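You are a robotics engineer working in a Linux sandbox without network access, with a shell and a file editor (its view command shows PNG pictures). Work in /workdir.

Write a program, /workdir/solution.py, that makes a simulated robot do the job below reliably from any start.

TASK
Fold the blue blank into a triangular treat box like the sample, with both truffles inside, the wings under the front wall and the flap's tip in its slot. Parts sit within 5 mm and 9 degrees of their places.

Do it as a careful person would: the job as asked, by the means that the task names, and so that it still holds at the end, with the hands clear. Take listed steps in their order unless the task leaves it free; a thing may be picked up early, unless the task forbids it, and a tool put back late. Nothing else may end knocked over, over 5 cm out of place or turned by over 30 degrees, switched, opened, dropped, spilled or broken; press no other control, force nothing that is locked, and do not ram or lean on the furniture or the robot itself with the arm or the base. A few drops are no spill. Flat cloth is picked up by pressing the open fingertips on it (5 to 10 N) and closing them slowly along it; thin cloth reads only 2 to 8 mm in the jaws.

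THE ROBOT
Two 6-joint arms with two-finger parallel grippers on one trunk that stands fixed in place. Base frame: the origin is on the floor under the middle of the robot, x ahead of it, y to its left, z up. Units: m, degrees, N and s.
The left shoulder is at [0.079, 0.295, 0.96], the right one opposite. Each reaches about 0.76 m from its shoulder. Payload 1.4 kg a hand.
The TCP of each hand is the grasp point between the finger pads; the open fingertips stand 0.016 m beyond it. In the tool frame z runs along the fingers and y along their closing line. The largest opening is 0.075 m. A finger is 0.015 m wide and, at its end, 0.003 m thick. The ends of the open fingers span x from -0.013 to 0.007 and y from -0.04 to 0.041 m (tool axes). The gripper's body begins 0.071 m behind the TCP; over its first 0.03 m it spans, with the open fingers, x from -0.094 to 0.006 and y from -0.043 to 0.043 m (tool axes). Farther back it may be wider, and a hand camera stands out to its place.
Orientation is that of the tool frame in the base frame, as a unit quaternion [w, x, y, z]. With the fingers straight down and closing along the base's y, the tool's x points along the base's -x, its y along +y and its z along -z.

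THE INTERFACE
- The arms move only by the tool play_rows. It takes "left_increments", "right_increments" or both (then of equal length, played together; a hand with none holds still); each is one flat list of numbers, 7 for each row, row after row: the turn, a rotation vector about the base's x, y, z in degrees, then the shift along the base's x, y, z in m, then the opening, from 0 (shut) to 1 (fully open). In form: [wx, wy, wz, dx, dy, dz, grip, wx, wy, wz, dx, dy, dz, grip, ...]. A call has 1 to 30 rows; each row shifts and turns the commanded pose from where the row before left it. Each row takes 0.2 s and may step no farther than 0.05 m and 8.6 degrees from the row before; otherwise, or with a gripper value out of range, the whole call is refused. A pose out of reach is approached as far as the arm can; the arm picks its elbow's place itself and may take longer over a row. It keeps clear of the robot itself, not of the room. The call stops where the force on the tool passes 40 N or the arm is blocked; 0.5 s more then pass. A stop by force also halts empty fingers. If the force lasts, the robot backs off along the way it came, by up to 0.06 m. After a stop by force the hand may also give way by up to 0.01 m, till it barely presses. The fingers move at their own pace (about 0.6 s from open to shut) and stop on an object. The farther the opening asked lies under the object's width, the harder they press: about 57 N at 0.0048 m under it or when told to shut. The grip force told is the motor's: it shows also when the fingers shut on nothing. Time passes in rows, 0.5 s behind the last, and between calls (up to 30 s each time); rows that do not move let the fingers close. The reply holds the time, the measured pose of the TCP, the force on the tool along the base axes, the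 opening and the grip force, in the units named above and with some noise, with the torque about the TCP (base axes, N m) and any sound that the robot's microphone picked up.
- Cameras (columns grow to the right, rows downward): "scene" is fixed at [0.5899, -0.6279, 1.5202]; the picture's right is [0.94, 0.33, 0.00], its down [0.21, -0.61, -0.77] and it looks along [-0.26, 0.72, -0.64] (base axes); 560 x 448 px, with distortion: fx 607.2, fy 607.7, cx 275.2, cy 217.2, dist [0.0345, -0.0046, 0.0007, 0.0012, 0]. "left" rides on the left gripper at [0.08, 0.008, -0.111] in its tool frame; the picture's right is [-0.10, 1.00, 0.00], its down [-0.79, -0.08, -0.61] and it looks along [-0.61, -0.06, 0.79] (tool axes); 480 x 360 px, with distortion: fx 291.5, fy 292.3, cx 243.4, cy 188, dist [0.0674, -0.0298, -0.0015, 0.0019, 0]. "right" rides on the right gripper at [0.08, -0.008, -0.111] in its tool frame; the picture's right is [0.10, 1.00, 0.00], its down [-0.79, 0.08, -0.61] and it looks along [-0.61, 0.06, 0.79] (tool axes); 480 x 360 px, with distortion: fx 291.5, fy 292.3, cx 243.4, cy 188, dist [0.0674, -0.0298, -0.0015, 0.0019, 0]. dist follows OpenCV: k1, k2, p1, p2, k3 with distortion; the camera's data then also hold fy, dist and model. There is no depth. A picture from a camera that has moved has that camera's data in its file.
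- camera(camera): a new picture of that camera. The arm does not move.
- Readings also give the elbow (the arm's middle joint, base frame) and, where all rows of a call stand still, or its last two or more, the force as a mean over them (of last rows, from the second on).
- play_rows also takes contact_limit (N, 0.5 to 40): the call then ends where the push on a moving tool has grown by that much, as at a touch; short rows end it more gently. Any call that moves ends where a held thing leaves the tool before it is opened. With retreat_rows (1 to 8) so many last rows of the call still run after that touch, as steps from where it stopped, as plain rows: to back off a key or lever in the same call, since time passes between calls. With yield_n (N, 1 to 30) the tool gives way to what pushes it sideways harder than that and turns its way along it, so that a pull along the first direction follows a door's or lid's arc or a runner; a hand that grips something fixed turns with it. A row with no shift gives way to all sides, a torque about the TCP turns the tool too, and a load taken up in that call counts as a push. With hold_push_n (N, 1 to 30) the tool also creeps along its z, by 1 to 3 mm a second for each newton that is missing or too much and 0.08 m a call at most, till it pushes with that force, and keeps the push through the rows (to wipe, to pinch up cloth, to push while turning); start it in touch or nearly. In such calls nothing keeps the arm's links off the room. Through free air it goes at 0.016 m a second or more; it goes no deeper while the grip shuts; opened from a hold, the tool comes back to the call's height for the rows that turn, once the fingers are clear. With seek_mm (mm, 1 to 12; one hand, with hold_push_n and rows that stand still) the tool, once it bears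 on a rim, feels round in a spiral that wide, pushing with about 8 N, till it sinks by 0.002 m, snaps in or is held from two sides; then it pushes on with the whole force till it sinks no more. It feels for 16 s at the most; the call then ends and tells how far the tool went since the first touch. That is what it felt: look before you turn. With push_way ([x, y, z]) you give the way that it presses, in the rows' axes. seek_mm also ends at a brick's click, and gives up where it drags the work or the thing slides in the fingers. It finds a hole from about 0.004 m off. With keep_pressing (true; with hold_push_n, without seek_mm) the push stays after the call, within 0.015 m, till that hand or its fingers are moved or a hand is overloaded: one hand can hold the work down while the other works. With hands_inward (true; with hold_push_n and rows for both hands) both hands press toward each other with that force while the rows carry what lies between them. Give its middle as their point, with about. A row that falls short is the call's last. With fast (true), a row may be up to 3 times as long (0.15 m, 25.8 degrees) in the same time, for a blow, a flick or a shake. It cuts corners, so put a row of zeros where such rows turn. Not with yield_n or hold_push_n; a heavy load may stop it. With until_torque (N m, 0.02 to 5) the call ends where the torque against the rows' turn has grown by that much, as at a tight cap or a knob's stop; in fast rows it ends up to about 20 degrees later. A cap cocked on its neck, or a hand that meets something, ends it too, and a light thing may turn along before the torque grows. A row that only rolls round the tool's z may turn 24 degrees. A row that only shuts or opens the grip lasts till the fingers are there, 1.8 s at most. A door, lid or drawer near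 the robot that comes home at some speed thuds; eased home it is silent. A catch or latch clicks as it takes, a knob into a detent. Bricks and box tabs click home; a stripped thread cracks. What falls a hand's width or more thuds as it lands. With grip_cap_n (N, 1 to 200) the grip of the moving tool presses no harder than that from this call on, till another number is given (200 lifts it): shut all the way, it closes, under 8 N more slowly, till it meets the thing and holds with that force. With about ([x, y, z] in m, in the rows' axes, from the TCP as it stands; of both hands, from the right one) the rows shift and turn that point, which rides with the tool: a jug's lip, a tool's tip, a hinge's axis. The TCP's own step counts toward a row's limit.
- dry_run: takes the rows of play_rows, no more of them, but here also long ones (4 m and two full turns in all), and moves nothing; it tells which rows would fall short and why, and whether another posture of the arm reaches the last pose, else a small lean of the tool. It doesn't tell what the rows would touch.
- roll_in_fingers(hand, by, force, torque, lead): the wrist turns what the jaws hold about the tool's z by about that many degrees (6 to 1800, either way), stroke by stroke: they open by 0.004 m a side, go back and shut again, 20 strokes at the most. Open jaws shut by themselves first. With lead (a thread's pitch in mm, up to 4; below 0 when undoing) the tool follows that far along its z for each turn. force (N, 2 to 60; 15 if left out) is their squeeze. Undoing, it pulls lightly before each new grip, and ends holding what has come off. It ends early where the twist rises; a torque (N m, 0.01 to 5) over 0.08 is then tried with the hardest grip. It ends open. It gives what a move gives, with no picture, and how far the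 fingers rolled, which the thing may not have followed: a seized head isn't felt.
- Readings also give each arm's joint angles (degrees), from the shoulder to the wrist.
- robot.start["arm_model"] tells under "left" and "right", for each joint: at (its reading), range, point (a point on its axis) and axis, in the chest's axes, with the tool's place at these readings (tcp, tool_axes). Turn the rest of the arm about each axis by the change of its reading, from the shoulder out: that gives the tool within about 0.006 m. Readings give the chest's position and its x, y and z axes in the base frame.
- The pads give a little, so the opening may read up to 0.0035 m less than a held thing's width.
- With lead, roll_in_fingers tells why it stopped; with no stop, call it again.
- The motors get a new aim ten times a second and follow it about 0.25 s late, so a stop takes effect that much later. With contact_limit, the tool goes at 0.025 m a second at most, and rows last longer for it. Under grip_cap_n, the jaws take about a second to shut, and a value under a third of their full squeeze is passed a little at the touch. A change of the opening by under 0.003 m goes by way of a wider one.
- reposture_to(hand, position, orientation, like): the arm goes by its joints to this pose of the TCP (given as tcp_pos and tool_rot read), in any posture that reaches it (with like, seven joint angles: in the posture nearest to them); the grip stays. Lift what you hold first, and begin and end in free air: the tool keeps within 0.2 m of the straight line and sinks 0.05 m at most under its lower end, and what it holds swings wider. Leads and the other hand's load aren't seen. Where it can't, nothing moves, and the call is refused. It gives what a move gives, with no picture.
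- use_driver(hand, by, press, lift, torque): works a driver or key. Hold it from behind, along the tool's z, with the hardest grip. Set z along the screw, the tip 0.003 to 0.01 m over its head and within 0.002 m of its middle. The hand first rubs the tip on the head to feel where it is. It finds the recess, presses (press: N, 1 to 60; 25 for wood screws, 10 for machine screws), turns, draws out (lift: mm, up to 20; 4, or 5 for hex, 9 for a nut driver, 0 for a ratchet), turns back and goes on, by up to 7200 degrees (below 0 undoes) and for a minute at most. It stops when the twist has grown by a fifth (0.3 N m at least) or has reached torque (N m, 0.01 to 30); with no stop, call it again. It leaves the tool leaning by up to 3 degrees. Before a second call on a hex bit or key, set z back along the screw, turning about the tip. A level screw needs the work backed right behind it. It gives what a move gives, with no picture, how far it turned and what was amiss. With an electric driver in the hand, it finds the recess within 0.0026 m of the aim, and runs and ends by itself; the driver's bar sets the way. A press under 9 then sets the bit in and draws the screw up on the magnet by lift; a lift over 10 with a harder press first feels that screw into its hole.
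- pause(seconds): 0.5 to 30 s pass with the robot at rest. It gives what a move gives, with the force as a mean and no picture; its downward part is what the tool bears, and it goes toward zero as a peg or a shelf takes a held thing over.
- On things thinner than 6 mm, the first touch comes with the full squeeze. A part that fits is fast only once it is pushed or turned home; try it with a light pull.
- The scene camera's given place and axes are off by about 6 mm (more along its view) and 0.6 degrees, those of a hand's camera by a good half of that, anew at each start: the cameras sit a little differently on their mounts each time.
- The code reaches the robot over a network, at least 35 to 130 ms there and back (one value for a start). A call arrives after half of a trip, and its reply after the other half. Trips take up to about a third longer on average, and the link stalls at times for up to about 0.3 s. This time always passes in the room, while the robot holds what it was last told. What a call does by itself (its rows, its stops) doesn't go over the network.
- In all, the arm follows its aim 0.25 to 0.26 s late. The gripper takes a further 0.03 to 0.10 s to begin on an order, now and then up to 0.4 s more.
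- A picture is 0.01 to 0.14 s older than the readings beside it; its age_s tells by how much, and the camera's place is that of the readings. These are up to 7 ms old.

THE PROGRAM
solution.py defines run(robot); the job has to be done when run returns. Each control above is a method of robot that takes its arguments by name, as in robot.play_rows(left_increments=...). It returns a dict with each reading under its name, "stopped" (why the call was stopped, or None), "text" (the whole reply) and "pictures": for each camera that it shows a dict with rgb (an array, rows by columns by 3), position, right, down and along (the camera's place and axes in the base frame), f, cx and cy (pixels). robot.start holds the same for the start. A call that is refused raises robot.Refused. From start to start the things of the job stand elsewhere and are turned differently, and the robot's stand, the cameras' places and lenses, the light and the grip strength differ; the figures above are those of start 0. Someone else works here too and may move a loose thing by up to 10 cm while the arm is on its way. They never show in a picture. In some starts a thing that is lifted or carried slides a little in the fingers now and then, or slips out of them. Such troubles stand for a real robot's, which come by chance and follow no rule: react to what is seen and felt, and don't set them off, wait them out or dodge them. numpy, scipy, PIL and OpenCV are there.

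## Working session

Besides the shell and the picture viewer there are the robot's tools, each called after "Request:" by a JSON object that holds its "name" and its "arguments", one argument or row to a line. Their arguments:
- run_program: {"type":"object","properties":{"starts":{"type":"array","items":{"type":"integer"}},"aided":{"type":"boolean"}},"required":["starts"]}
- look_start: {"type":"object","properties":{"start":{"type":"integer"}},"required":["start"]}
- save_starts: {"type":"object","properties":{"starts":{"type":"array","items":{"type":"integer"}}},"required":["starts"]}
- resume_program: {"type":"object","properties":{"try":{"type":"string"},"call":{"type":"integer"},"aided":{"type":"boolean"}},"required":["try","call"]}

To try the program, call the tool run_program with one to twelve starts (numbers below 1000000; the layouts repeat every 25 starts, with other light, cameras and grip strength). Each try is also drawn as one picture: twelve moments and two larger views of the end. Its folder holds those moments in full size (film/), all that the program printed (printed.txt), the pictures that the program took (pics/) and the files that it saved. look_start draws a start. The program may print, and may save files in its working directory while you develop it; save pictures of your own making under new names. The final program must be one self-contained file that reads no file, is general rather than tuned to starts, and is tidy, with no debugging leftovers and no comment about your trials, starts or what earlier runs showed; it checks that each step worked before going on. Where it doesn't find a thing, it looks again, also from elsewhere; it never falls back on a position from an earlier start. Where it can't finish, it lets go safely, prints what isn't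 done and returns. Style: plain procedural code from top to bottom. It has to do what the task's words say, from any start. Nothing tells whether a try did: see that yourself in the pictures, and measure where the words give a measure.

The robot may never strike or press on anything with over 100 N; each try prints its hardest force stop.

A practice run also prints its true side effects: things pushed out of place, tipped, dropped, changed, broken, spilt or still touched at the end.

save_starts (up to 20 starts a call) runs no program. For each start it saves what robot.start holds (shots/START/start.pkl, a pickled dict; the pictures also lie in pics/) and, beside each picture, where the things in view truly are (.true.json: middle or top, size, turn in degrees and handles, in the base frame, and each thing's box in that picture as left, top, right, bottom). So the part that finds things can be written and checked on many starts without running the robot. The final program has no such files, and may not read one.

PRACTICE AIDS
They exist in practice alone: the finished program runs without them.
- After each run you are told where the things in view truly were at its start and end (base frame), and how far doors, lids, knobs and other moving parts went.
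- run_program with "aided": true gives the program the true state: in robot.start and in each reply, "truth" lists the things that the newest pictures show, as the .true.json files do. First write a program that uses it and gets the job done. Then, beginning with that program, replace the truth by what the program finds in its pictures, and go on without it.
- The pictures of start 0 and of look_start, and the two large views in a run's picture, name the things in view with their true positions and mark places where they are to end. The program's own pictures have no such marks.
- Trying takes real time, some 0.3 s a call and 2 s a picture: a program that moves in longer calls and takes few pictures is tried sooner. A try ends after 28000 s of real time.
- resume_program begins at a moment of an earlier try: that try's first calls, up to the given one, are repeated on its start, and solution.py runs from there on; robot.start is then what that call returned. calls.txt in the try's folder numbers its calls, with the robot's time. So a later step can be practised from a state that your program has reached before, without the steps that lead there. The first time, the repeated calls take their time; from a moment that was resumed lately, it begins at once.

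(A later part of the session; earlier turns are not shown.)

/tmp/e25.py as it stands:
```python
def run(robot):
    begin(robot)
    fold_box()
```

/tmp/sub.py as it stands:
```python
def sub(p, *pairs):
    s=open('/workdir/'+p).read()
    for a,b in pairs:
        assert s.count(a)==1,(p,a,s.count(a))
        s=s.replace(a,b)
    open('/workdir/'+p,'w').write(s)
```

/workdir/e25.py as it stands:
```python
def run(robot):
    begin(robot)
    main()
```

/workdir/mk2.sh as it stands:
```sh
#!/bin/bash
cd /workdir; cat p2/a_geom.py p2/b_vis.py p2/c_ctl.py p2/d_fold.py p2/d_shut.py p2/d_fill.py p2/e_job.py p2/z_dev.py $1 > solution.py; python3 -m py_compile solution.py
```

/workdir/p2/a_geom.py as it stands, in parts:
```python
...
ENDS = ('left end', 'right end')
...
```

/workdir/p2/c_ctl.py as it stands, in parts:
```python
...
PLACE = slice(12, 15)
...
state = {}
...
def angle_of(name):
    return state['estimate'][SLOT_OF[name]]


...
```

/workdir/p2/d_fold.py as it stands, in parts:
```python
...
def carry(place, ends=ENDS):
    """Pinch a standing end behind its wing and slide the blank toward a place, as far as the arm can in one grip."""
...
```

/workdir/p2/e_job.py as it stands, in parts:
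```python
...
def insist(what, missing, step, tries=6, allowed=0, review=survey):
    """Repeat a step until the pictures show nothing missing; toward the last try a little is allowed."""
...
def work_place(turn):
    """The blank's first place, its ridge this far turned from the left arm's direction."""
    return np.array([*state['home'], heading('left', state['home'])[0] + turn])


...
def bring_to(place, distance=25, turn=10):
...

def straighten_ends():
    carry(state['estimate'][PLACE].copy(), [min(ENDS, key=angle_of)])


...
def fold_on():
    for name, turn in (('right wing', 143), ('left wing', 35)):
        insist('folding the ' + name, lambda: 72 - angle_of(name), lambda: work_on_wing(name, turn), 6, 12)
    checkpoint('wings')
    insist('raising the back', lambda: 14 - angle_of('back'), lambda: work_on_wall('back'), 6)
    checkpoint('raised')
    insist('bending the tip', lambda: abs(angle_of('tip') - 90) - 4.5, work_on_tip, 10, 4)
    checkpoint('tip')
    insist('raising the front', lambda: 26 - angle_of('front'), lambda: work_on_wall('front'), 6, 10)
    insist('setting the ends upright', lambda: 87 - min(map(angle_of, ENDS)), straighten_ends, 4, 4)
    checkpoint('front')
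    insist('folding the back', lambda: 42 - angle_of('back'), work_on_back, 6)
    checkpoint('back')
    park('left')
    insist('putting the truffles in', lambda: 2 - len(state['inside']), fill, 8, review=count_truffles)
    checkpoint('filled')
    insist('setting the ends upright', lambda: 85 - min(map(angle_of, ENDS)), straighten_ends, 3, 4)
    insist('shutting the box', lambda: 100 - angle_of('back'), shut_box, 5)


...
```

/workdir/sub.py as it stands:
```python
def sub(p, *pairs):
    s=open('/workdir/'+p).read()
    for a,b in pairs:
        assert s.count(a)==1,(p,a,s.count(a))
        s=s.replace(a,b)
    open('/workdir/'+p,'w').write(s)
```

```bash
cd /workdir; python - <<'E'
from sub import sub
sub('p2/e_job.py',
('''def straighten_ends():
    carry(state['estimate'][PLACE].copy(), [min(ENDS, key=angle_of)])
''','''def straighten(name):
    """Pinch an end that leans outward and set it upright; the right one is first brought within reach."""
    if name == 'right end':
        bring_to(work_place(100), 30, 20)
    carry(state['estimate'][PLACE].copy(), [name])
'''),
("""    insist('setting the ends upright', lambda: 85 - min(map(angle_of, ENDS)), straighten_ends, 3, 4)
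""",""),
("""    insist('setting the ends upright', lambda: 87 - min(map(angle_of, ENDS)), straighten_ends, 4, 4)
""","""    for name in ENDS[::-1]:
        insist('setting the %s upright' % name, lambda: 86 - angle_of(name), lambda: straighten(name), 4, 5)
"""))
E
./mk2.sh e25.py; python mock2.py 1 15 20 | cut -c1-150; cp -r p2 p2_bak12
```

```text
# 1 << The box is shut with both truffles inside.  [480.  81. -26.] >> OK 206 
# 15 << The box is shut with both truffles inside.  [480. 150. -26.] >> OK 220 
# 20 << The box is shut with both truffles inside.  [480. 156. -26.] >> OK 223 turn_tip/finished sam:4 sweep_back/finished sam:6
```

Request:
{"name": "run_program", "arguments": {
  "starts": [23,24,25,26,27,28,29,33],
  "aided": true
}}

```text
start 23: the program ran to its end; ended at 799 s after 522 calls; force stops 0; side effects: none; picture: runs/085_start23/film.png
truly, at the start (base frame, m): blue box blank middle [0.483, 0.168, 0.751], turned 17.0 degrees; gold truffle middle [0.516, -0.05, 0.764], turned -89.0 degrees; gold truffle middle [0.498, -0.12, 0.764], turned 5.0 degrees; ruler middle [0.47, -0.48, 0.751], turned -10.0 degrees; finished sample box middle [0.5, 0.495, 0.782], turned -111.0 degrees; blue box blank tip middle [0.437, 0.317, 0.751], turned to 0.0 degrees (shut 90.0, open 0.0); blue box blank flap middle [0.446, 0.287, 0.751], turned to 0.0 degrees (shut 120.0, open 0.0); blue box blank back middle [0.462, 0.236, 0.751], turned to 0.0 degrees (shut 120.0, open 0.0); kitchen scale tare button middle [0.654, -0.515, 0.769], slid to -0.0 (shut 0.0, open 0.002); blue box blank left end middle [0.416, 0.148, 0.751], turned to 0.0 degrees (shut 90.0, open 0.0)
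truly, at the end (base frame, m): blue box blank middle [0.454, 0.161, 0.751], turned -17.0 degrees; finished sample box middle [0.5, 0.495, 0.782], turned -111.0 degrees; ruler middle [0.47, -0.48, 0.751], turned -10.0 degrees; blue box blank left end middle [0.408, 0.176, 0.77], turned to 94.2 degrees (shut 90.0, open 0.0); blue box blank back middle [0.459, 0.177, 0.782], turned to 120.6 degrees (shut 120.0, open 0.0); blue box blank flap middle [0.451, 0.151, 0.798], turned to 118.2 degrees (shut 120.0, open 0.0); blue box blank front middle [0.449, 0.144, 0.78], turned to 120.2 degrees (shut 120.0, open 0.0); blue box blank right end middle [0.501, 0.147, 0.77], turned to 91.8 degrees (shut 90.0, open 0.0); long blue card offcut middle [0.661, 0.471, 0.75], its own corners [[0.635, 0.523, 0.75], [0.66, 0.432, 0.75], [0.686, 0.456, 0.75], [0.686, 0.456, 0.75]], 100% lying open; kitchen scale tare button middle [0.654, -0.515, 0.769], slid to -0.0 (shut 0.0, open 0.002); truffle dish middle [0.515, -0.079, 0.754], turned -90.0 degrees; blue card snippet middle [0.686, -0.266, 0.75], turned -125.0 degrees
truly, parts that move: blue box blank tip turns from 90 (shut) to 0 (open) degrees: 0 at the start, 0 to 172 on the way, 94.6 at the end; blue box blank flap turns from 120 (shut) to 0 (open) degrees: 0 at the start, -2.8 to 118.2 on the way, 118.2 at the end; blue box blank back turns from 120 (shut) to 0 (open) degrees: 0 at the start, 0 to 120.6 on the way, 120.6 at the end; kitchen scale tare button slides from 0 (shut) to 2 (open) mm: -0 at the start, -0 to -0 on the way, -0 at the end; blue box blank left end turns from 90 (shut) to 0 (open) degrees: 0 at the start, 0 to 167.5 on the way, 94.2 at the end; blue box blank front turns from 120 (shut) to 0 (open)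 degrees: 0 at the start, 0 to 120.3 on the way, 120.2 at the end; blue box blank left wing turns from 90 (shut) to 0 (open) degrees: 0 at the start, -9.3 to 155.2 on the way, 87.1 at the end; blue box blank right end turns from 90 (shut) to 0 (open) degrees: 0 at the start, 0 to 166.3 on the way, 91.8 at the end
The box is shut with both truffles inside.

start 24: the program ran to its end; ended at 696 s after 449 calls; force stops 0; side effects: none; picture: runs/085_start24/film.png
truly, at the start (base frame, m): blue box blank middle [0.493, 0.107, 0.751], turned 4.0 degrees; gold truffle middle [0.501, -0.094, 0.764], turned -108.0 degrees; gold truffle middle [0.482, -0.149, 0.764], turned -108.0 degrees; ruler middle [0.47, -0.53, 0.751], turned -10.0 degrees; finished sample box middle [0.508, 0.442, 0.782], turned -101.0 degrees; blue box blank tip middle [0.481, 0.262, 0.751], turned to 0.0 degrees (shut 90.0, open 0.0); blue box blank flap middle [0.484, 0.231, 0.751], turned to 0.0 degrees (shut 120.0, open 0.0); blue box blank back middle [0.488, 0.178, 0.751], turned to 0.0 degrees (shut 120.0, open 0.0); blue box blank left end middle [0.424, 0.102, 0.751], turned to 0.0 degrees (shut 90.0, open 0.0); long blue card offcut middle [0.661, 0.421, 0.75], its own corners [[0.635, 0.473, 0.75], [0.66, 0.382, 0.75], [0.686, 0.406, 0.75], [0.686, 0.406, 0.75]], 100% lying open
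truly, at the end (base frame, m): blue box blank middle [0.468, 0.099, 0.751], turned -26.0 degrees; finished sample box middle [0.508, 0.442, 0.782], turned -101.0 degrees; ruler middle [0.47, -0.53, 0.751], turned -10.0 degrees; blue box blank left end middle [0.424, 0.12, 0.77], turned to 93.2 degrees (shut 90.0, open 0.0); blue box blank back middle [0.475, 0.114, 0.782], turned to 120.4 degrees (shut 120.0, open 0.0); blue box blank flap middle [0.464, 0.09, 0.798], turned to 120.8 degrees (shut 120.0, open 0.0); long blue card offcut middle [0.661, 0.421, 0.75], its own corners [[0.635, 0.473, 0.75], [0.66, 0.382, 0.75], [0.686, 0.406, 0.75], [0.686, 0.406, 0.75]], 100% lying open; blue box blank front middle [0.461, 0.083, 0.78], turned to 120.4 degrees (shut 120.0, open 0.0); truffle dish middle [0.491, -0.122, 0.754], turned -108.0 degrees; blue box blank right end middle [0.513, 0.078, 0.77], turned to 91.9 degrees (shut 90.0, open 0.0); kitchen scale tare button middle [0.654, -0.565, 0.769], slid to -0.0 (shut 0.0, open 0.002)
truly, parts that move: blue box blank tip turns from 90 (shut) to 0 (open) degrees: 0 at the start, 0 to 172 on the way, 93.1 at the end; blue box blank flap turns from 120 (shut) to 0 (open) degrees: 0 at the start, -4.1 to 120.8 on the way, 120.8 at the end; blue box blank back turns from 120 (shut) to 0 (open) degrees: 0 at the start, 0 to 120.6 on the way, 120.4 at the end; blue box blank left end turns from 90 (shut) to 0 (open) degrees: 0 at the start, 0 to 165.9 on the way, 93.2 at the end; blue box blank left wing turns from 90 (shut) to 0 (open) degrees: 0 at the start, -2.2 to 156.3 on the way, 88.2 at the end; blue box blank front turns from 120 (shut) to 0 (open) degrees: 0 at the start, 0 to 120.4 on the way, 120.4 at the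 end; blue box blank right end turns from 90 (shut) to 0 (open) degrees: 0 at the start, 0 to 166.9 on the way, 91.9 at the end; blue box blank right wing turns from 90 (shut) to 0 (open) degrees: 0 at the start, -6.2 to 154.3 on the way, 88.9 at the end
The box is shut with both truffles inside.

start 25: the program ran to its end; ended at 744 s after 489 calls; force stops 0; side effects: none; picture: runs/085_start25/film.png
truly, at the start (base frame, m): blue box blank middle [0.469, 0.188, 0.751], turned 14.0 degrees; gold truffle middle [0.432, 0.002, 0.764], turned -72.0 degrees; gold truffle middle [0.45, -0.053, 0.764], turned -72.0 degrees; blue box blank left end middle [0.402, 0.172, 0.751], turned to 0.0 degrees (shut 90.0, open 0.0); blue box blank left wing middle [0.396, 0.143, 0.751], turned to 0.0 degrees (shut 90.0, open 0.0); blue box blank back middle [0.451, 0.257, 0.751], turned to 0.0 degrees (shut 120.0, open 0.0); blue box blank flap middle [0.438, 0.309, 0.751], turned to 0.0 degrees (shut 120.0, open 0.0); blue box blank tip middle [0.431, 0.339, 0.751], turned to 0.0 degrees (shut 90.0, open 0.0); ruler middle [0.42, -0.43, 0.751], turned -10.0 degrees; blue box blank front middle [0.486, 0.121, 0.751], turned to 0.0 degrees (shut 120.0, open 0.0); blue box blank right end middle [0.536, 0.206, 0.751], turned to 0.0 degrees (shut 90.0, open 0.0); blue box blank right wing middle [0.555, 0.183, 0.751], turned to 0.0 degrees (shut 90.0, open 0.0); truffle dish middle [0.441, -0.025, 0.754], turned -72.0 degrees; base of the mint box middle [0.673, 0.243, 0.774], turned to -0.0 degrees (shut 0.0, open 19.0); kitchen scale tare button middle [0.604, -0.465, 0.769], slid to -0.0 (shut 0.0, open 0.002); right side of the mint box middle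 [0.677, 0.208, 0.766], turned to 0.0 degrees (shut 0.0, open 19.0)
truly, at the end (base frame, m): blue box blank middle [0.456, 0.173, 0.751], turned -20.0 degrees; ruler middle [0.42, -0.43, 0.751], turned -10.0 degrees; finished sample box middle [0.482, 0.538, 0.782], turned -120.0 degrees; blue box blank left end middle [0.41, 0.19, 0.77], turned to 92.6 degrees (shut 90.0, open 0.0); blue box blank back middle [0.462, 0.188, 0.782], turned to 120.3 degrees (shut 120.0, open 0.0); blue box blank flap middle [0.453, 0.164, 0.798], turned to 120.5 degrees (shut 120.0, open 0.0); kitchen scale tare button middle [0.604, -0.465, 0.769], slid to -0.0 (shut 0.0, open 0.002); blue box blank front middle [0.45, 0.156, 0.78], turned to 120.1 degrees (shut 120.0, open 0.0); blue box blank right end middle [0.502, 0.156, 0.77], turned to 93.3 degrees (shut 90.0, open 0.0); long blue card offcut middle [0.611, 0.521, 0.75], its own corners [[0.585, 0.573, 0.75], [0.61, 0.482, 0.75], [0.636, 0.506, 0.75], [0.636, 0.506, 0.75]], 100% lying open; blue card snippet middle [0.609, -0.239, 0.75], turned 160.0 degrees; blue card snippet middle [0.605, -0.195, 0.75], turned 40.0 degrees; kitchen scale middle [0.69, -0.41, 0.759], turned -90.0 degrees; blue card snippet middle [0.636, -0.216, 0.75], turned -125.0 degrees; taped front base flap of the blue box middle [0.699, 0.311, 0.77], turned to 0.1 degrees (shut 90.0, open 0.0); back base flap of the blue box middle [0.699, 0.344, 0.754], turned to -0.1 degrees (shut 90.0, open 0.0)
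truly, parts that move: blue box blank left end turns from 90 (shut) to 0 (open) degrees: 0 at the start, 0 to 167 on the way, 92.6 at the end; blue box blank left wing turns from 90 (shut) to 0 (open) degrees: 0 at the start, -6.5 to 155.8 on the way, 87.7 at the end; blue box blank back turns from 120 (shut) to 0 (open) degrees: 0 at the start, 0 to 120.6 on the way, 120.3 at the end; blue box blank flap turns from 120 (shut) to 0 (open) degrees: 0 at the start, -4.8 to 120.6 on the way, 120.5 at the end; blue box blank tip turns from 90 (shut) to 0 (open) degrees: 0 at the start, 0 to 172 on the way, 95.6 at the end; blue box blank front turns from 120 (shut) to 0 (open) degrees: 0 at the start, 0 to 120.4 on the way, 120.1 at the end; blue box blank right end turns from 90 (shut) to 0 (open) degrees: 0 at the start, 0 to 165.9 on the way, 93.3 at the end; blue box blank right wing turns from 90 (shut) to 0 (open) degrees: 0 at the start, -2.4 to 155.3 on the way, 87.3 at the end
The box is shut with both truffles inside.

start 26: the program ran to its end; ended at 787 s after 506 calls; force stops 1, the hardest at 40 N; side effects: none; picture: runs/085_start26/film.png
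truly, at the start (base frame, m): blue box blank middle [0.524, 0.085, 0.751], turned 20.0 degrees; gold truffle middle [0.521, -0.147, 0.764], turned -111.0 degrees; gold truffle middle [0.518, -0.2, 0.764], turned 156.0 degrees; blue box blank tip middle [0.472, 0.232, 0.751], turned to 0.0 degrees (shut 90.0, open 0.0); finished sample box middle [0.576, 0.419, 0.782], turned -93.0 degrees; ruler middle [0.52, -0.58, 0.751], turned -10.0 degrees; blue box blank flap middle [0.482, 0.202, 0.751], turned to 0.0 degrees (shut 120.0, open 0.0); blue box blank back middle [0.5, 0.152, 0.751], turned to 0.0 degrees (shut 120.0, open 0.0); truffle dish middle [0.511, -0.174, 0.754], turned -111.0 degrees
truly, at the end (base frame, m): blue box blank middle [0.504, 0.092, 0.751], turned -27.0 degrees; ruler middle [0.52, -0.58, 0.751], turned -10.0 degrees; truffle dish middle [0.511, -0.174, 0.754], turned -111.0 degrees; blue box blank left end middle [0.46, 0.115, 0.77], turned to 91.0 degrees (shut 90.0, open 0.0); blue box blank back middle [0.512, 0.107, 0.782], turned to 120.5 degrees (shut 120.0, open 0.0); blue box blank flap middle [0.499, 0.084, 0.798], turned to 120.7 degrees (shut 120.0, open 0.0); blue box blank front middle [0.496, 0.076, 0.78], turned to 120.3 degrees (shut 120.0, open 0.0)
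truly, parts that move: blue box blank tip turns from 90 (shut) to 0 (open) degrees: 0 at the start, 0 to 172 on the way, 97.4 at the end; blue box blank flap turns from 120 (shut) to 0 (open) degrees: 0 at the start, -9.7 to 120.7 on the way, 120.7 at the end; blue box blank back turns from 120 (shut) to 0 (open) degrees: 0 at the start, 0 to 120.7 on the way, 120.5 at the end; blue box blank left end turns from 90 (shut) to 0 (open) degrees: 0 at the start, 0 to 166.7 on the way, 91 at the end; blue box blank right end turns from 90 (shut) to 0 (open) degrees: 0 at the start, -0.1 to 166.6 on the way, 88.8 at the end; blue box blank left wing turns from 90 (shut) to 0 (open) degrees: 0 at the start, -5.4 to 156 on the way, 89.1 at the end; blue box blank front turns from 120 (shut) to 0 (open) degrees: 0 at the start, 0 to 120.4 on the way, 120.3 at the end; blue box blank right wing turns from 90 (shut) to 0 (open) degrees: 0 at the start, -5.4 to 154.2 on the way, 90.1 at the end
The box is shut with both truffles inside.

start 27: the program ran to its end; ended at 1007 s after 615 calls; force stops 1, the hardest at 40 N; side effects: none; picture: runs/085_start27/film.png
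truly, at the start (base frame, m): blue box blank middle [0.497, 0.161, 0.751], turned -24.0 degrees; gold truffle middle [0.423, -0.058, 0.764], turned -75.0 degrees; gold truffle middle [0.436, -0.099, 0.764], turned -81.0 degrees; blue box blank left wing middle [0.411, 0.17, 0.751], turned to 0.0 degrees (shut 90.0, open 0.0); blue box blank left end middle [0.434, 0.189, 0.751], turned to 0.0 degrees (shut 90.0, open 0.0); blue box blank front middle [0.469, 0.098, 0.751], turned to 0.0 degrees (shut 120.0, open 0.0); ruler middle [0.42, -0.48, 0.751], turned -10.0 degrees; blue box blank back middle [0.526, 0.226, 0.751], turned to 0.0 degrees (shut 120.0, open 0.0); blue box blank right end middle [0.561, 0.133, 0.751], turned to 0.0 degrees (shut 90.0, open 0.0); blue box blank flap middle [0.548, 0.274, 0.751], turned to 0.0 degrees (shut 120.0, open 0.0); blue box blank right wing middle [0.562, 0.103, 0.751], turned to 0.0 degrees (shut 90.0, open 0.0); blue box blank tip middle [0.561, 0.303, 0.751], turned to 0.0 degrees (shut 90.0, open 0.0); truffle dish middle [0.431, -0.071, 0.754], turned -81.0 degrees; base of the mint box middle [0.673, 0.193, 0.774], turned to -0.0 degrees (shut 0.0, open 19.0); right side of the mint box middle [0.677, 0.158, 0.766], turned to 0.0 degrees (shut 0.0, open 19.0); kitchen scale tare button middle [0.604, -0.515, 0.769], slid to -0.0 (shut 0.0, open 0.002)
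truly, at the end (base frame, m): blue box blank middle [0.473, 0.174, 0.751], turned -29.0 degrees; ruler middle [0.42, -0.48, 0.751], turned -10.0 degrees; finished sample box middle [0.509, 0.51, 0.782], turned -70.0 degrees; blue box blank left end middle [0.429, 0.198, 0.77], turned to 88.8 degrees (shut 90.0, open 0.0); blue box blank left wing middle [0.429, 0.178, 0.778], turned to 89.3 degrees (shut 90.0, open 0.0); blue box blank back middle [0.481, 0.188, 0.782], turned to 120.4 degrees (shut 120.0, open 0.0); blue box blank flap middle [0.468, 0.165, 0.798], turned to 120.1 degrees (shut 120.0, open 0.0); blue box blank front middle [0.464, 0.158, 0.78], turned to 119.5 degrees (shut 120.0, open 0.0); long blue card offcut middle [0.611, 0.471, 0.75], its own corners [[0.585, 0.523, 0.75], [0.61, 0.432, 0.75], [0.636, 0.456, 0.75], [0.636, 0.456, 0.75]], 100% lying open; kitchen scale tare button middle [0.604, -0.515, 0.769], slid to -0.0 (shut 0.0, open 0.002); blue box blank right end middle [0.517, 0.15, 0.77], turned to 91.9 degrees (shut 90.0, open 0.0); truffle dish middle [0.431, -0.071, 0.754], turned -81.0 degrees; kitchen scale middle [0.69, -0.46, 0.759], turned -90.0 degrees; back base flap of the blue box middle [0.699, 0.294, 0.754], turned to -0.1 degrees (shut 90.0, open 0.0); taped front base flap of the blue box middle [0.699, 0.261, 0.77], turned to 0.1 degrees (shut 90.0, open 0.0); base of the mint box middle [0.673, 0.193, 0.774], turned to -0.0 degrees (shut 0.0, open 19.0)
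truly, parts that move: blue box blank left wing turns from 90 (shut) to 0 (open) degrees: 0 at the start, -6.2 to 154.4 on the way, 89.3 at the end; blue box blank left end turns from 90 (shut) to 0 (open) degrees: 0 at the start, 0 to 166.9 on the way, 88.8 at the end; blue box blank front turns from 120 (shut) to 0 (open) degrees: 0 at the start, 0 to 120.4 on the way, 119.5 at the end; blue box blank back turns from 120 (shut) to 0 (open) degrees: 0 at the start, 0 to 120.6 on the way, 120.4 at the end; blue box blank right end turns from 90 (shut) to 0 (open) degrees: 0 at the start, -0.1 to 166.3 on the way, 91.9 at the end; blue box blank flap turns from 120 (shut) to 0 (open) degrees: 0 at the start, -13.5 to 120.1 on the way, 120.1 at the end; blue box blank right wing turns from 90 (shut) to 0 (open) degrees: 0 at the start, -4.4 to 153.8 on the way, 87.7 at the end; blue box blank tip turns from 90 (shut) to 0 (open) degrees: 0 at the start, 0 to 172 on the way, 94 at the end
The box is shut with both truffles inside.

start 28: the program ran to its end; ended at 698 s after 452 calls; force stops 0; side effects: none; picture: runs/085_start28/film.png
truly, at the start (base frame, m): blue box blank middle [0.49, 0.089, 0.751], turned 5.0 degrees; gold truffle middle [0.424, -0.15, 0.764], turned -84.0 degrees; gold truffle middle [0.43, -0.208, 0.764], turned -84.0 degrees; ruler middle [0.42, -0.58, 0.751], turned -10.0 degrees; finished sample box middle [0.481, 0.365, 0.782], turned -120.0 degrees; blue box blank tip middle [0.476, 0.244, 0.751], turned to 0.0 degrees (shut 90.0, open 0.0); blue box blank flap middle [0.479, 0.213, 0.751], turned to 0.0 degrees (shut 120.0, open 0.0); long blue card offcut middle [0.611, 0.371, 0.75], its own corners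 [[0.585, 0.423, 0.75], [0.61, 0.332, 0.75], [0.636, 0.356, 0.75], [0.636, 0.356, 0.75]], 100% lying open; blue box blank back middle [0.484, 0.16, 0.751], turned to 0.0 degrees (shut 120.0, open 0.0); truffle dish middle [0.427, -0.179, 0.754], turned -84.0 degrees
truly, at the end (base frame, m): blue box blank middle [0.459, 0.091, 0.751], turned -29.0 degrees; finished sample box middle [0.481, 0.365, 0.782], turned -120.0 degrees; ruler middle [0.42, -0.58, 0.751], turned -10.0 degrees; truffle dish middle [0.427, -0.179, 0.754], turned -84.0 degrees; long blue card offcut middle [0.611, 0.371, 0.75], its own corners [[0.585, 0.423, 0.75], [0.61, 0.332, 0.75], [0.636, 0.356, 0.75], [0.636, 0.356, 0.75]], 100% lying open; blue box blank left end middle [0.416, 0.115, 0.77], turned to 94.1 degrees (shut 90.0, open 0.0); blue box blank back middle [0.467, 0.106, 0.782], turned to 120.6 degrees (shut 120.0, open 0.0); blue box blank flap middle [0.454, 0.082, 0.798], turned to 118.0 degrees (shut 120.0, open 0.0); blue box blank front middle [0.45, 0.075, 0.78], turned to 119.3 degrees (shut 120.0, open 0.0); kitchen scale tare button middle [0.604, -0.615, 0.769], slid to -0.0 (shut 0.0, open 0.002); blue box blank right end middle [0.502, 0.068, 0.77], turned to 92.0 degrees (shut 90.0, open 0.0); floral paper triangle middle [0.708, 0.341, 0.75], its own corners [[0.671, 0.355, 0.75], [0.709, 0.301, 0.75], [0.709, 0.301, 0.75], [0.745, 0.367, 0.75]], 100% lying open; kitchen scale middle [0.69, -0.56, 0.759], turned -90.0 degrees
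truly, parts that move: blue box blank tip turns from 90 (shut) to 0 (open) degrees: 0 at the start, 0 to 172 on the way, 92.8 at the end; blue box blank flap turns from 120 (shut) to 0 (open) degrees: 0 at the start, -6.2 to 118 on the way, 118 at the end; blue box blank back turns from 120 (shut) to 0 (open) degrees: 0 at the start, 0 to 120.6 on the way, 120.6 at the end; strip of glue dots on the roll turns from 45 (shut) to -60 (open) degrees: -0 at the start, -0 to -0 on the way, -0 at the end; blue box blank left end turns from 90 (shut) to 0 (open) degrees: 0 at the start, 0 to 167.7 on the way, 94.1 at the end; blue box blank front turns from 120 (shut) to 0 (open) degrees: 0 at the start, 0 to 120.1 on the way, 119.3 at the end; blue box blank left wing turns from 90 (shut) to 0 (open) degrees: 0 at the start, -10.6 to 154.2 on the way, 86.6 at the end; blue box blank right end turns from 90 (shut) to 0 (open) degrees: 0 at the start, 0 to 166.4 on the way, 92 at the end
The box is shut with both truffles inside.

start 29: the program ran to its end; ended at 965 s after 590 calls; force stops 1, the hardest at 40 N; side effects: none; picture: runs/085_start29/film.png
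truly, at the start (base frame, m): blue box blank middle [0.534, 0.086, 0.751], turned 8.0 degrees; gold truffle middle [0.479, -0.157, 0.764], turned 42.0 degrees; gold truffle middle [0.48, -0.214, 0.764], turned -42.0 degrees; ruler middle [0.47, -0.58, 0.751], turned -10.0 degrees; finished sample box middle [0.583, 0.406, 0.782], turned -86.0 degrees; blue box blank tip middle [0.512, 0.24, 0.751], turned to 0.0 degrees (shut 90.0, open 0.0); blue box blank flap middle [0.516, 0.209, 0.751], turned to 0.0 degrees (shut 120.0, open 0.0); truffle dish middle [0.468, -0.172, 0.754], turned -85.0 degrees; blue box blank back middle [0.524, 0.157, 0.751], turned to 0.0 degrees (shut 120.0, open 0.0)
truly, at the end (base frame, m): blue box blank middle [0.484, 0.08, 0.751], turned -34.0 degrees; ruler middle [0.47, -0.58, 0.751], turned -10.0 degrees; finished sample box middle [0.583, 0.406, 0.782], turned -86.0 degrees; truffle dish middle [0.468, -0.172, 0.754], turned -85.0 degrees; blue box blank left end middle [0.443, 0.107, 0.77], turned to 94.1 degrees (shut 90.0, open 0.0); blue box blank back middle [0.493, 0.094, 0.782], turned to 120.6 degrees (shut 120.0, open 0.0); blue box blank flap middle [0.478, 0.072, 0.798], turned to 120.0 degrees (shut 120.0, open 0.0); blue box blank front middle [0.473, 0.065, 0.78], turned to 119.4 degrees (shut 120.0, open 0.0); kitchen scale tare button middle [0.654, -0.615, 0.769], slid to -0.0 (shut 0.0, open 0.002); blue box blank right end middle [0.525, 0.053, 0.77], turned to 90.7 degrees (shut 90.0, open 0.0)
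truly, parts that move: blue box blank tip turns from 90 (shut) to 0 (open) degrees: 0 at the start, 0 to 172 on the way, 95.3 at the end; blue box blank flap turns from 120 (shut) to 0 (open) degrees: 0 at the start, -4.2 to 120 on the way, 120 at the end; blue box blank back turns from 120 (shut) to 0 (open) degrees: 0 at the start, 0 to 120.6 on the way, 120.6 at the end; blue box blank left end turns from 90 (shut) to 0 (open) degrees: 0 at the start, 0 to 166.3 on the way, 94.1 at the end; blue box blank left wing turns from 90 (shut) to 0 (open) degrees: 0 at the start, -4.1 to 153.9 on the way, 86.6 at the end; blue box blank front turns from 120 (shut) to 0 (open) degrees: 0 at the start, 0 to 120.4 on the way, 119.4 at the end; blue box blank right end turns from 90 (shut) to 0 (open) degrees: 0 at the start, 0 to 166.7 on the way, 90.7 at the end; blue box blank right wing turns from 90 (shut) to 0 (open) degrees: 0 at the start, -5.5 to 155.7 on the way, 88.3 at the end
The box is shut with both truffles inside.

start 33: the program ran to its end; ended at 759 s after 492 calls; force stops 0; side effects: none; picture: runs/085_start33/film.png
truly, at the start (base frame, m): blue box blank middle [0.545, 0.135, 0.751], turned 24.0 degrees; gold truffle middle [0.463, -0.103, 0.764], turned -109.0 degrees; gold truffle middle [0.444, -0.158, 0.764], turned -109.0 degrees; ruler middle [0.47, -0.53, 0.751], turned -10.0 degrees; blue box blank left end middle [0.482, 0.108, 0.751], turned to 0.0 degrees (shut 90.0, open 0.0); blue box blank left wing middle [0.48, 0.078, 0.751], turned to 0.0 degrees (shut 90.0, open 0.0); blue box blank flap middle [0.495, 0.249, 0.751], turned to 0.0 degrees (shut 120.0, open 0.0); blue box blank tip middle [0.483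, 0.278, 0.751], turned to 0.0 degrees (shut 90.0, open 0.0); blue box blank back middle [0.517, 0.2, 0.751], turned to 0.0 degrees (shut 120.0, open 0.0); blue box blank front middle [0.573, 0.072, 0.751], turned to 0.0 degrees (shut 120.0, open 0.0); blue box blank right end middle [0.609, 0.163, 0.751], turned to 0.0 degrees (shut 90.0, open 0.0); finished sample box middle [0.493, 0.429, 0.782], turned -57.0 degrees; truffle dish middle [0.454, -0.13, 0.754], turned -109.0 degrees; blue box blank right wing middle [0.631, 0.144, 0.751], turned to 0.0 degrees (shut 90.0, open 0.0); kitchen scale tare button middle [0.654, -0.565, 0.769], slid to -0.0 (shut 0.0, open 0.002)
truly, at the end (base frame, m): blue box blank middle [0.508, 0.138, 0.751], turned -27.0 degrees; finished sample box middle [0.493, 0.429, 0.782], turned -57.0 degrees; ruler middle [0.47, -0.53, 0.751], turned -10.0 degrees; blue box blank left end middle [0.464, 0.161, 0.77], turned to 93.6 degrees (shut 90.0, open 0.0); blue box blank back middle [0.515, 0.153, 0.782], turned to 120.5 degrees (shut 120.0, open 0.0); blue box blank flap middle [0.503, 0.129, 0.798], turned to 120.4 degrees (shut 120.0, open 0.0); blue box blank front middle [0.499, 0.122, 0.78], turned to 120.0 degrees (shut 120.0, open 0.0); truffle dish middle [0.454, -0.13, 0.754], turned -109.0 degrees; blue box blank right end middle [0.552, 0.116, 0.77], turned to 92.5 degrees (shut 90.0, open 0.0); kitchen scale tare button middle [0.654, -0.565, 0.769], slid to -0.0 (shut 0.0, open 0.002)
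truly, parts that move: blue box blank left end turns from 90 (shut) to 0 (open) degrees: 0 at the start, 0 to 166.4 on the way, 93.6 at the end; blue box blank left wing turns from 90 (shut) to 0 (open) degrees: 0 at the start, -4.6 to 155.5 on the way, 87 at the end; blue box blank flap turns from 120 (shut) to 0 (open) degrees: 0 at the start, -2.5 to 120.5 on the way, 120.4 at the end; blue box blank tip turns from 90 (shut) to 0 (open) degrees: 0 at the start, 0 to 172 on the way, 96.2 at the end; blue box blank back turns from 120 (shut) to 0 (open) degrees: 0 at the start, 0 to 120.6 on the way, 120.5 at the end; blue box blank front turns from 120 (shut) to 0 (open) degrees: 0 at the start, 0 to 120.4 on the way, 120 at the end; blue box blank right end turns from 90 (shut) to 0 (open) degrees: 0 at the start, 0 to 167.2 on the way, 92.5 at the end; blue box blank right wing turns from 90 (shut) to 0 (open) degrees: 0 at the start, -8.6 to 154.1 on the way, 87.6 at the end
The box is shut with both truffles inside.
```

```bash
cd /workdir && ls && wc -l p2/*.py && cat mk2.sh e25.py && cat p2/z_dev.py
```

```text
__pycache__
a.png
an1.py
an2.py
an3.py
an4.py
an5.py
an6.py
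an7.py
an8.py
b.png
ba.py
digest.sh
doe.py
e1.py
e10.py
e11.py
e12.py
e13.py
e14.py
e15.py
e16.py
e17.py
e18.py
e19.py
e2.py
e20.py
e21.py
e22.py
e23.py
e24.py
e25.py
e26.py
e27.py
e28.py
e3.py
e30.py
e31.py
e32.py
e33.py
e34.py
e35.py
e4.py
e5.py
evalfit.py
forces.txt
g_070_start0.png
g_070_start1.png
g_070_start2.png
g_070_start4.png
gb.py
gb2.py
gb3.py
geo.py
jerr.py
kin.py
lib_dev.py
lifts.py
m0.png
m1.txt
m12.png
m18.png
m2.txt
m6.png
mk.sh
mk2.sh
mock.py
mock2.py
mock3.py
moved.py
obs.pkl
opts.py
out.sh
p2
p2_bak10
p2_bak11
p2_bak12
p2_bak8
p2_bak9
parts
pic.py
pics
rect.py
relook.py
runs
shots
show.py
solution.py
start0
sub.py
t1.py
t2.py
t3.py
t4.py
t5.py
t6.py
tips.py
top.py
tri.py
  175 p2/a_geom.py
  186 p2/b_vis.py
  395 p2/c_ctl.py
  154 p2/d_fill.py
  372 p2/d_fold.py
  141 p2/d_shut.py
  211 p2/e_job.py
   82 p2/z_dev.py
 1716 total
#!/bin/bash
cd /workdir; cat p2/a_geom.py p2/b_vis.py p2/c_ctl.py p2/d_fold.py p2/d_shut.py p2/d_fill.py p2/e_job.py p2/z_dev.py $1 > solution.py; python3 -m py_compile solution.py
def run(robot):
    begin(robot)
    main()
# ---------------------------------------------------------------- DEV
import pickle
np.set_printoptions(precision=1, suppress=True, linewidth=200)
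DEV = dict(calls=0, truth={}, n=0)
import builtins
def print(*a):
    with open('log.txt', 'a') as f: builtins.print(*a, file=f)
    if str(a[0]).startswith(('The box', 'While')): builtins.print(*a)
class Spy:
    def __init__(s, robot): s.robot = robot; s.start = robot.start; s.Refused = getattr(robot, 'Refused', Exception); s.note(robot.start)
    def note(s, r):
        k = 0
        for t in r.get('truth') or []:
            n = t['name'].replace('blue box blank ', '')
            if 'truffle' in n and 'dish' not in n: n += str(k); k += 1
            DEV['truth'][n] = t
        if r.get('pictures'): DEV['pic'] = r['pictures']
        if 'left_tcp_pos' in r: DEV['last'] = {k: v for k, v in r.items() if k not in ('pictures', 'truth')}
    def __getattr__(s, name):
        def f(**k):
            r = getattr(s.robot, name)(**k); DEV['calls'] += 1; s.note(r)
            t = r.get('text', '')
            with open('forces.txt', 'a') as o:
                for h in HANDS:
                    if h + '_increments' in k: builtins.print(DEV['calls'], h[0], 'F', np.array(r[h + '_ft_force']), 'q', np.array(r[h + '_joint angles'])[JOINTS], 'p', np.array(r[h + '_tcp_pos']) * 1000, 'w', r[h + '_width'], (r.get('stopped') or '')[:40], file=o)
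            if r.get('stopped'): print('   STOP', DEV['calls'], r['stopped'][:70], r['left_width'], r['left_gripper_force'])
            for w in ('out of reach', 'click', 'thud', 'slid', 'slip'):
                if w in t: print('   !!', DEV['calls'], [l for l in t.split('\n') if w in l][0][:160])
            return r
        return f
def tr():
    T = DEV['truth']
    if 'blue box blank' not in T: return ''
    b = T['blue box blank']
    return 'T %.0f %.0f %.0f %s' % (*np.array(b['centre'][:2]) * 1000, b['yaw'], 't%.0f ' % b['tilt'] if b['tilt'] > .9 else '') + angles_line(T)
def angles_line(T):
    old = DEV.setdefault('shown', {}); new = {n: T[n]['now'] for n in FOLDS if n in T and abs(T[n]['now'] - old.get(n, 0)) > 1.2}; old.update(new)
    return ' '.join('%s=%.0f' % (short(n), a) for n, a in new.items())
def short(n): return n.replace('left ', 'L').replace('right ', 'R')
def where(h, name=None): return (inv(crease(name) if name else blank()['base']) @ tip_pose(h))[:3, 3]
def st(tag, h='left', cam=None, name=None):
    if cam: state['robot'].camera(camera=cam)
    print(' ', tag, DEV['calls'], 'w %.1f f %.1f' % (state[h]['width'], state[h]['squeeze']), 'F', np.array(DEV['last'][h + '_ft_force']), 'tip', where(h, name), tr() if cam else '')
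_look = look
def draw_fit(f):
    im = cv2.resize(f['picture']['rgb'][..., ::-1], None, fx=2, fy=2, interpolation=cv2.INTER_CUBIC); cam, fr = f['view']
    for n in NAMES: cv2.polylines(im, [np.round((project(f['picture'], cam, apply(fr[n], OUTLINE[n])) + .5) * 2 * 8 - 4).astype(np.int32)], True, (0, 255, 255), 1, cv2.LINE_AA, 3)
    good = np.zeros(len(f['pixels']), bool); good[f['found']] = np.abs(f['miss']) < 1.5
    for p, g in zip(f['pixels'], good): cv2.circle(im, tuple(np.round((p + .5) * 2).astype(int).tolist()), 2, (0, 200, 0) if g else (0, 0, 255), -1)
    return im
def errs():
    T = DEV['truth']
    return ' '.join('%s%+.0f' % (short(n), angle_of(n) - T[n]['now']) for n in FOLDS if n in T and abs(angle_of(n) - T[n]['now']) > (9 if n == 'tip' or 'wing' in n else 3.5))
def look(hand):
    import copy, gzip
    old = where(hand); state.pop('fits', None); before = copy.deepcopy({k: v for k, v in state.items() if k != 'robot'})
    ok = _look(hand); fits = state.pop('fits', [])
    f = ([f for f in fits if f['x'] is state['estimate']] or fits or [None])[-1]
    print('L' + hand[0], DEV['calls'], ok, '%d/%d b%.1f' % (f['matched'].sum(), f['shown'].sum(), f['blur']) if f else '', 'x2' * (len(fits) > 1), 'j', where(hand) - old, np.round(state['estimate'][PLACE]).astype(int),
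          tr() or ' '.join('%s=%.0f' % (short(n), angle_of(n)) for n in FOLDS if abs(angle_of(n)) > 1.5), 'ERR ' + errs() if errs() else '')
    if f: cv2.imwrite('fit_%03d.jpg' % DEV['calls'], draw_fit(f))
    pickle.dump((hand, before, DEV['pic'], DEV['truth']), gzip.open('look_%03d.pkl' % DEV['calls'], 'wb', 1))
    return ok
def checkpoint(name):
    print('CHECKPOINT', name, DEV['calls']); pickle.dump(({k: v for k, v in state.items() if k != 'robot'}, DEV), open('ck_%s.pkl' % name, 'wb'))
def begin(robot, resume=None):
    if resume:
        import glob
        a, b = pickle.load(open(glob.glob('/workdir/runs/%s*/ck_%s.pkl' % resume)[0], 'rb')); state.update(a); DEV.update(b); state['robot'] = Spy(robot); [state[h].setdefault('press', 0) for h in HANDS]
    else: set_up(Spy(robot))
def probe(tag, name, h='left'):
    keep = {k: (state[k].copy()) for k in ('estimate', 'covariance', 'doubt')}
    rd = inv(crease(name)) @ tip_pose(h)
    state['covariance'] = state['covariance'] + np.diag([0, 0, 0, 1.5, 1, 1] * 2 + [1, 1, .3] + [0] * 8) ** 2
    ok = _look(h); state.pop('fits', None)
    T = inv(crease(name)) @ tip_pose(h); w = state[h]['width']
    def d(T):
        y = T[:3, 1] * np.sign(T[0, 1]); a, b = T[:3, 3] + y * w / 2, T[:3, 3] - y * w / 2
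        return 'A %.1f %.1f B %.1f %.1f lean %.1f' % (a[0], a[2], b[0], b[2], np.degrees(np.arctan2(y[2], y[0])))
    print(' ', tag, DEV['calls'], ok, 'w %.1f f %.1f' % (w, state[h]['squeeze']), 'F', crease(name)[:3, :3].T @ np.array(DEV['last'][h + '_ft_force']),
          'Ty %.2f' % (crease(name)[:3, 1] @ np.array(DEV['last'][h + '_torque'])), '| read', d(rd), '| cam', d(T), 'dq', (state['estimate'] - keep['estimate'])[ERRORS[h]], 'ang %.0f' % DEV['truth'].get(name, {}).get('now', -1))
    state.update(keep)
```

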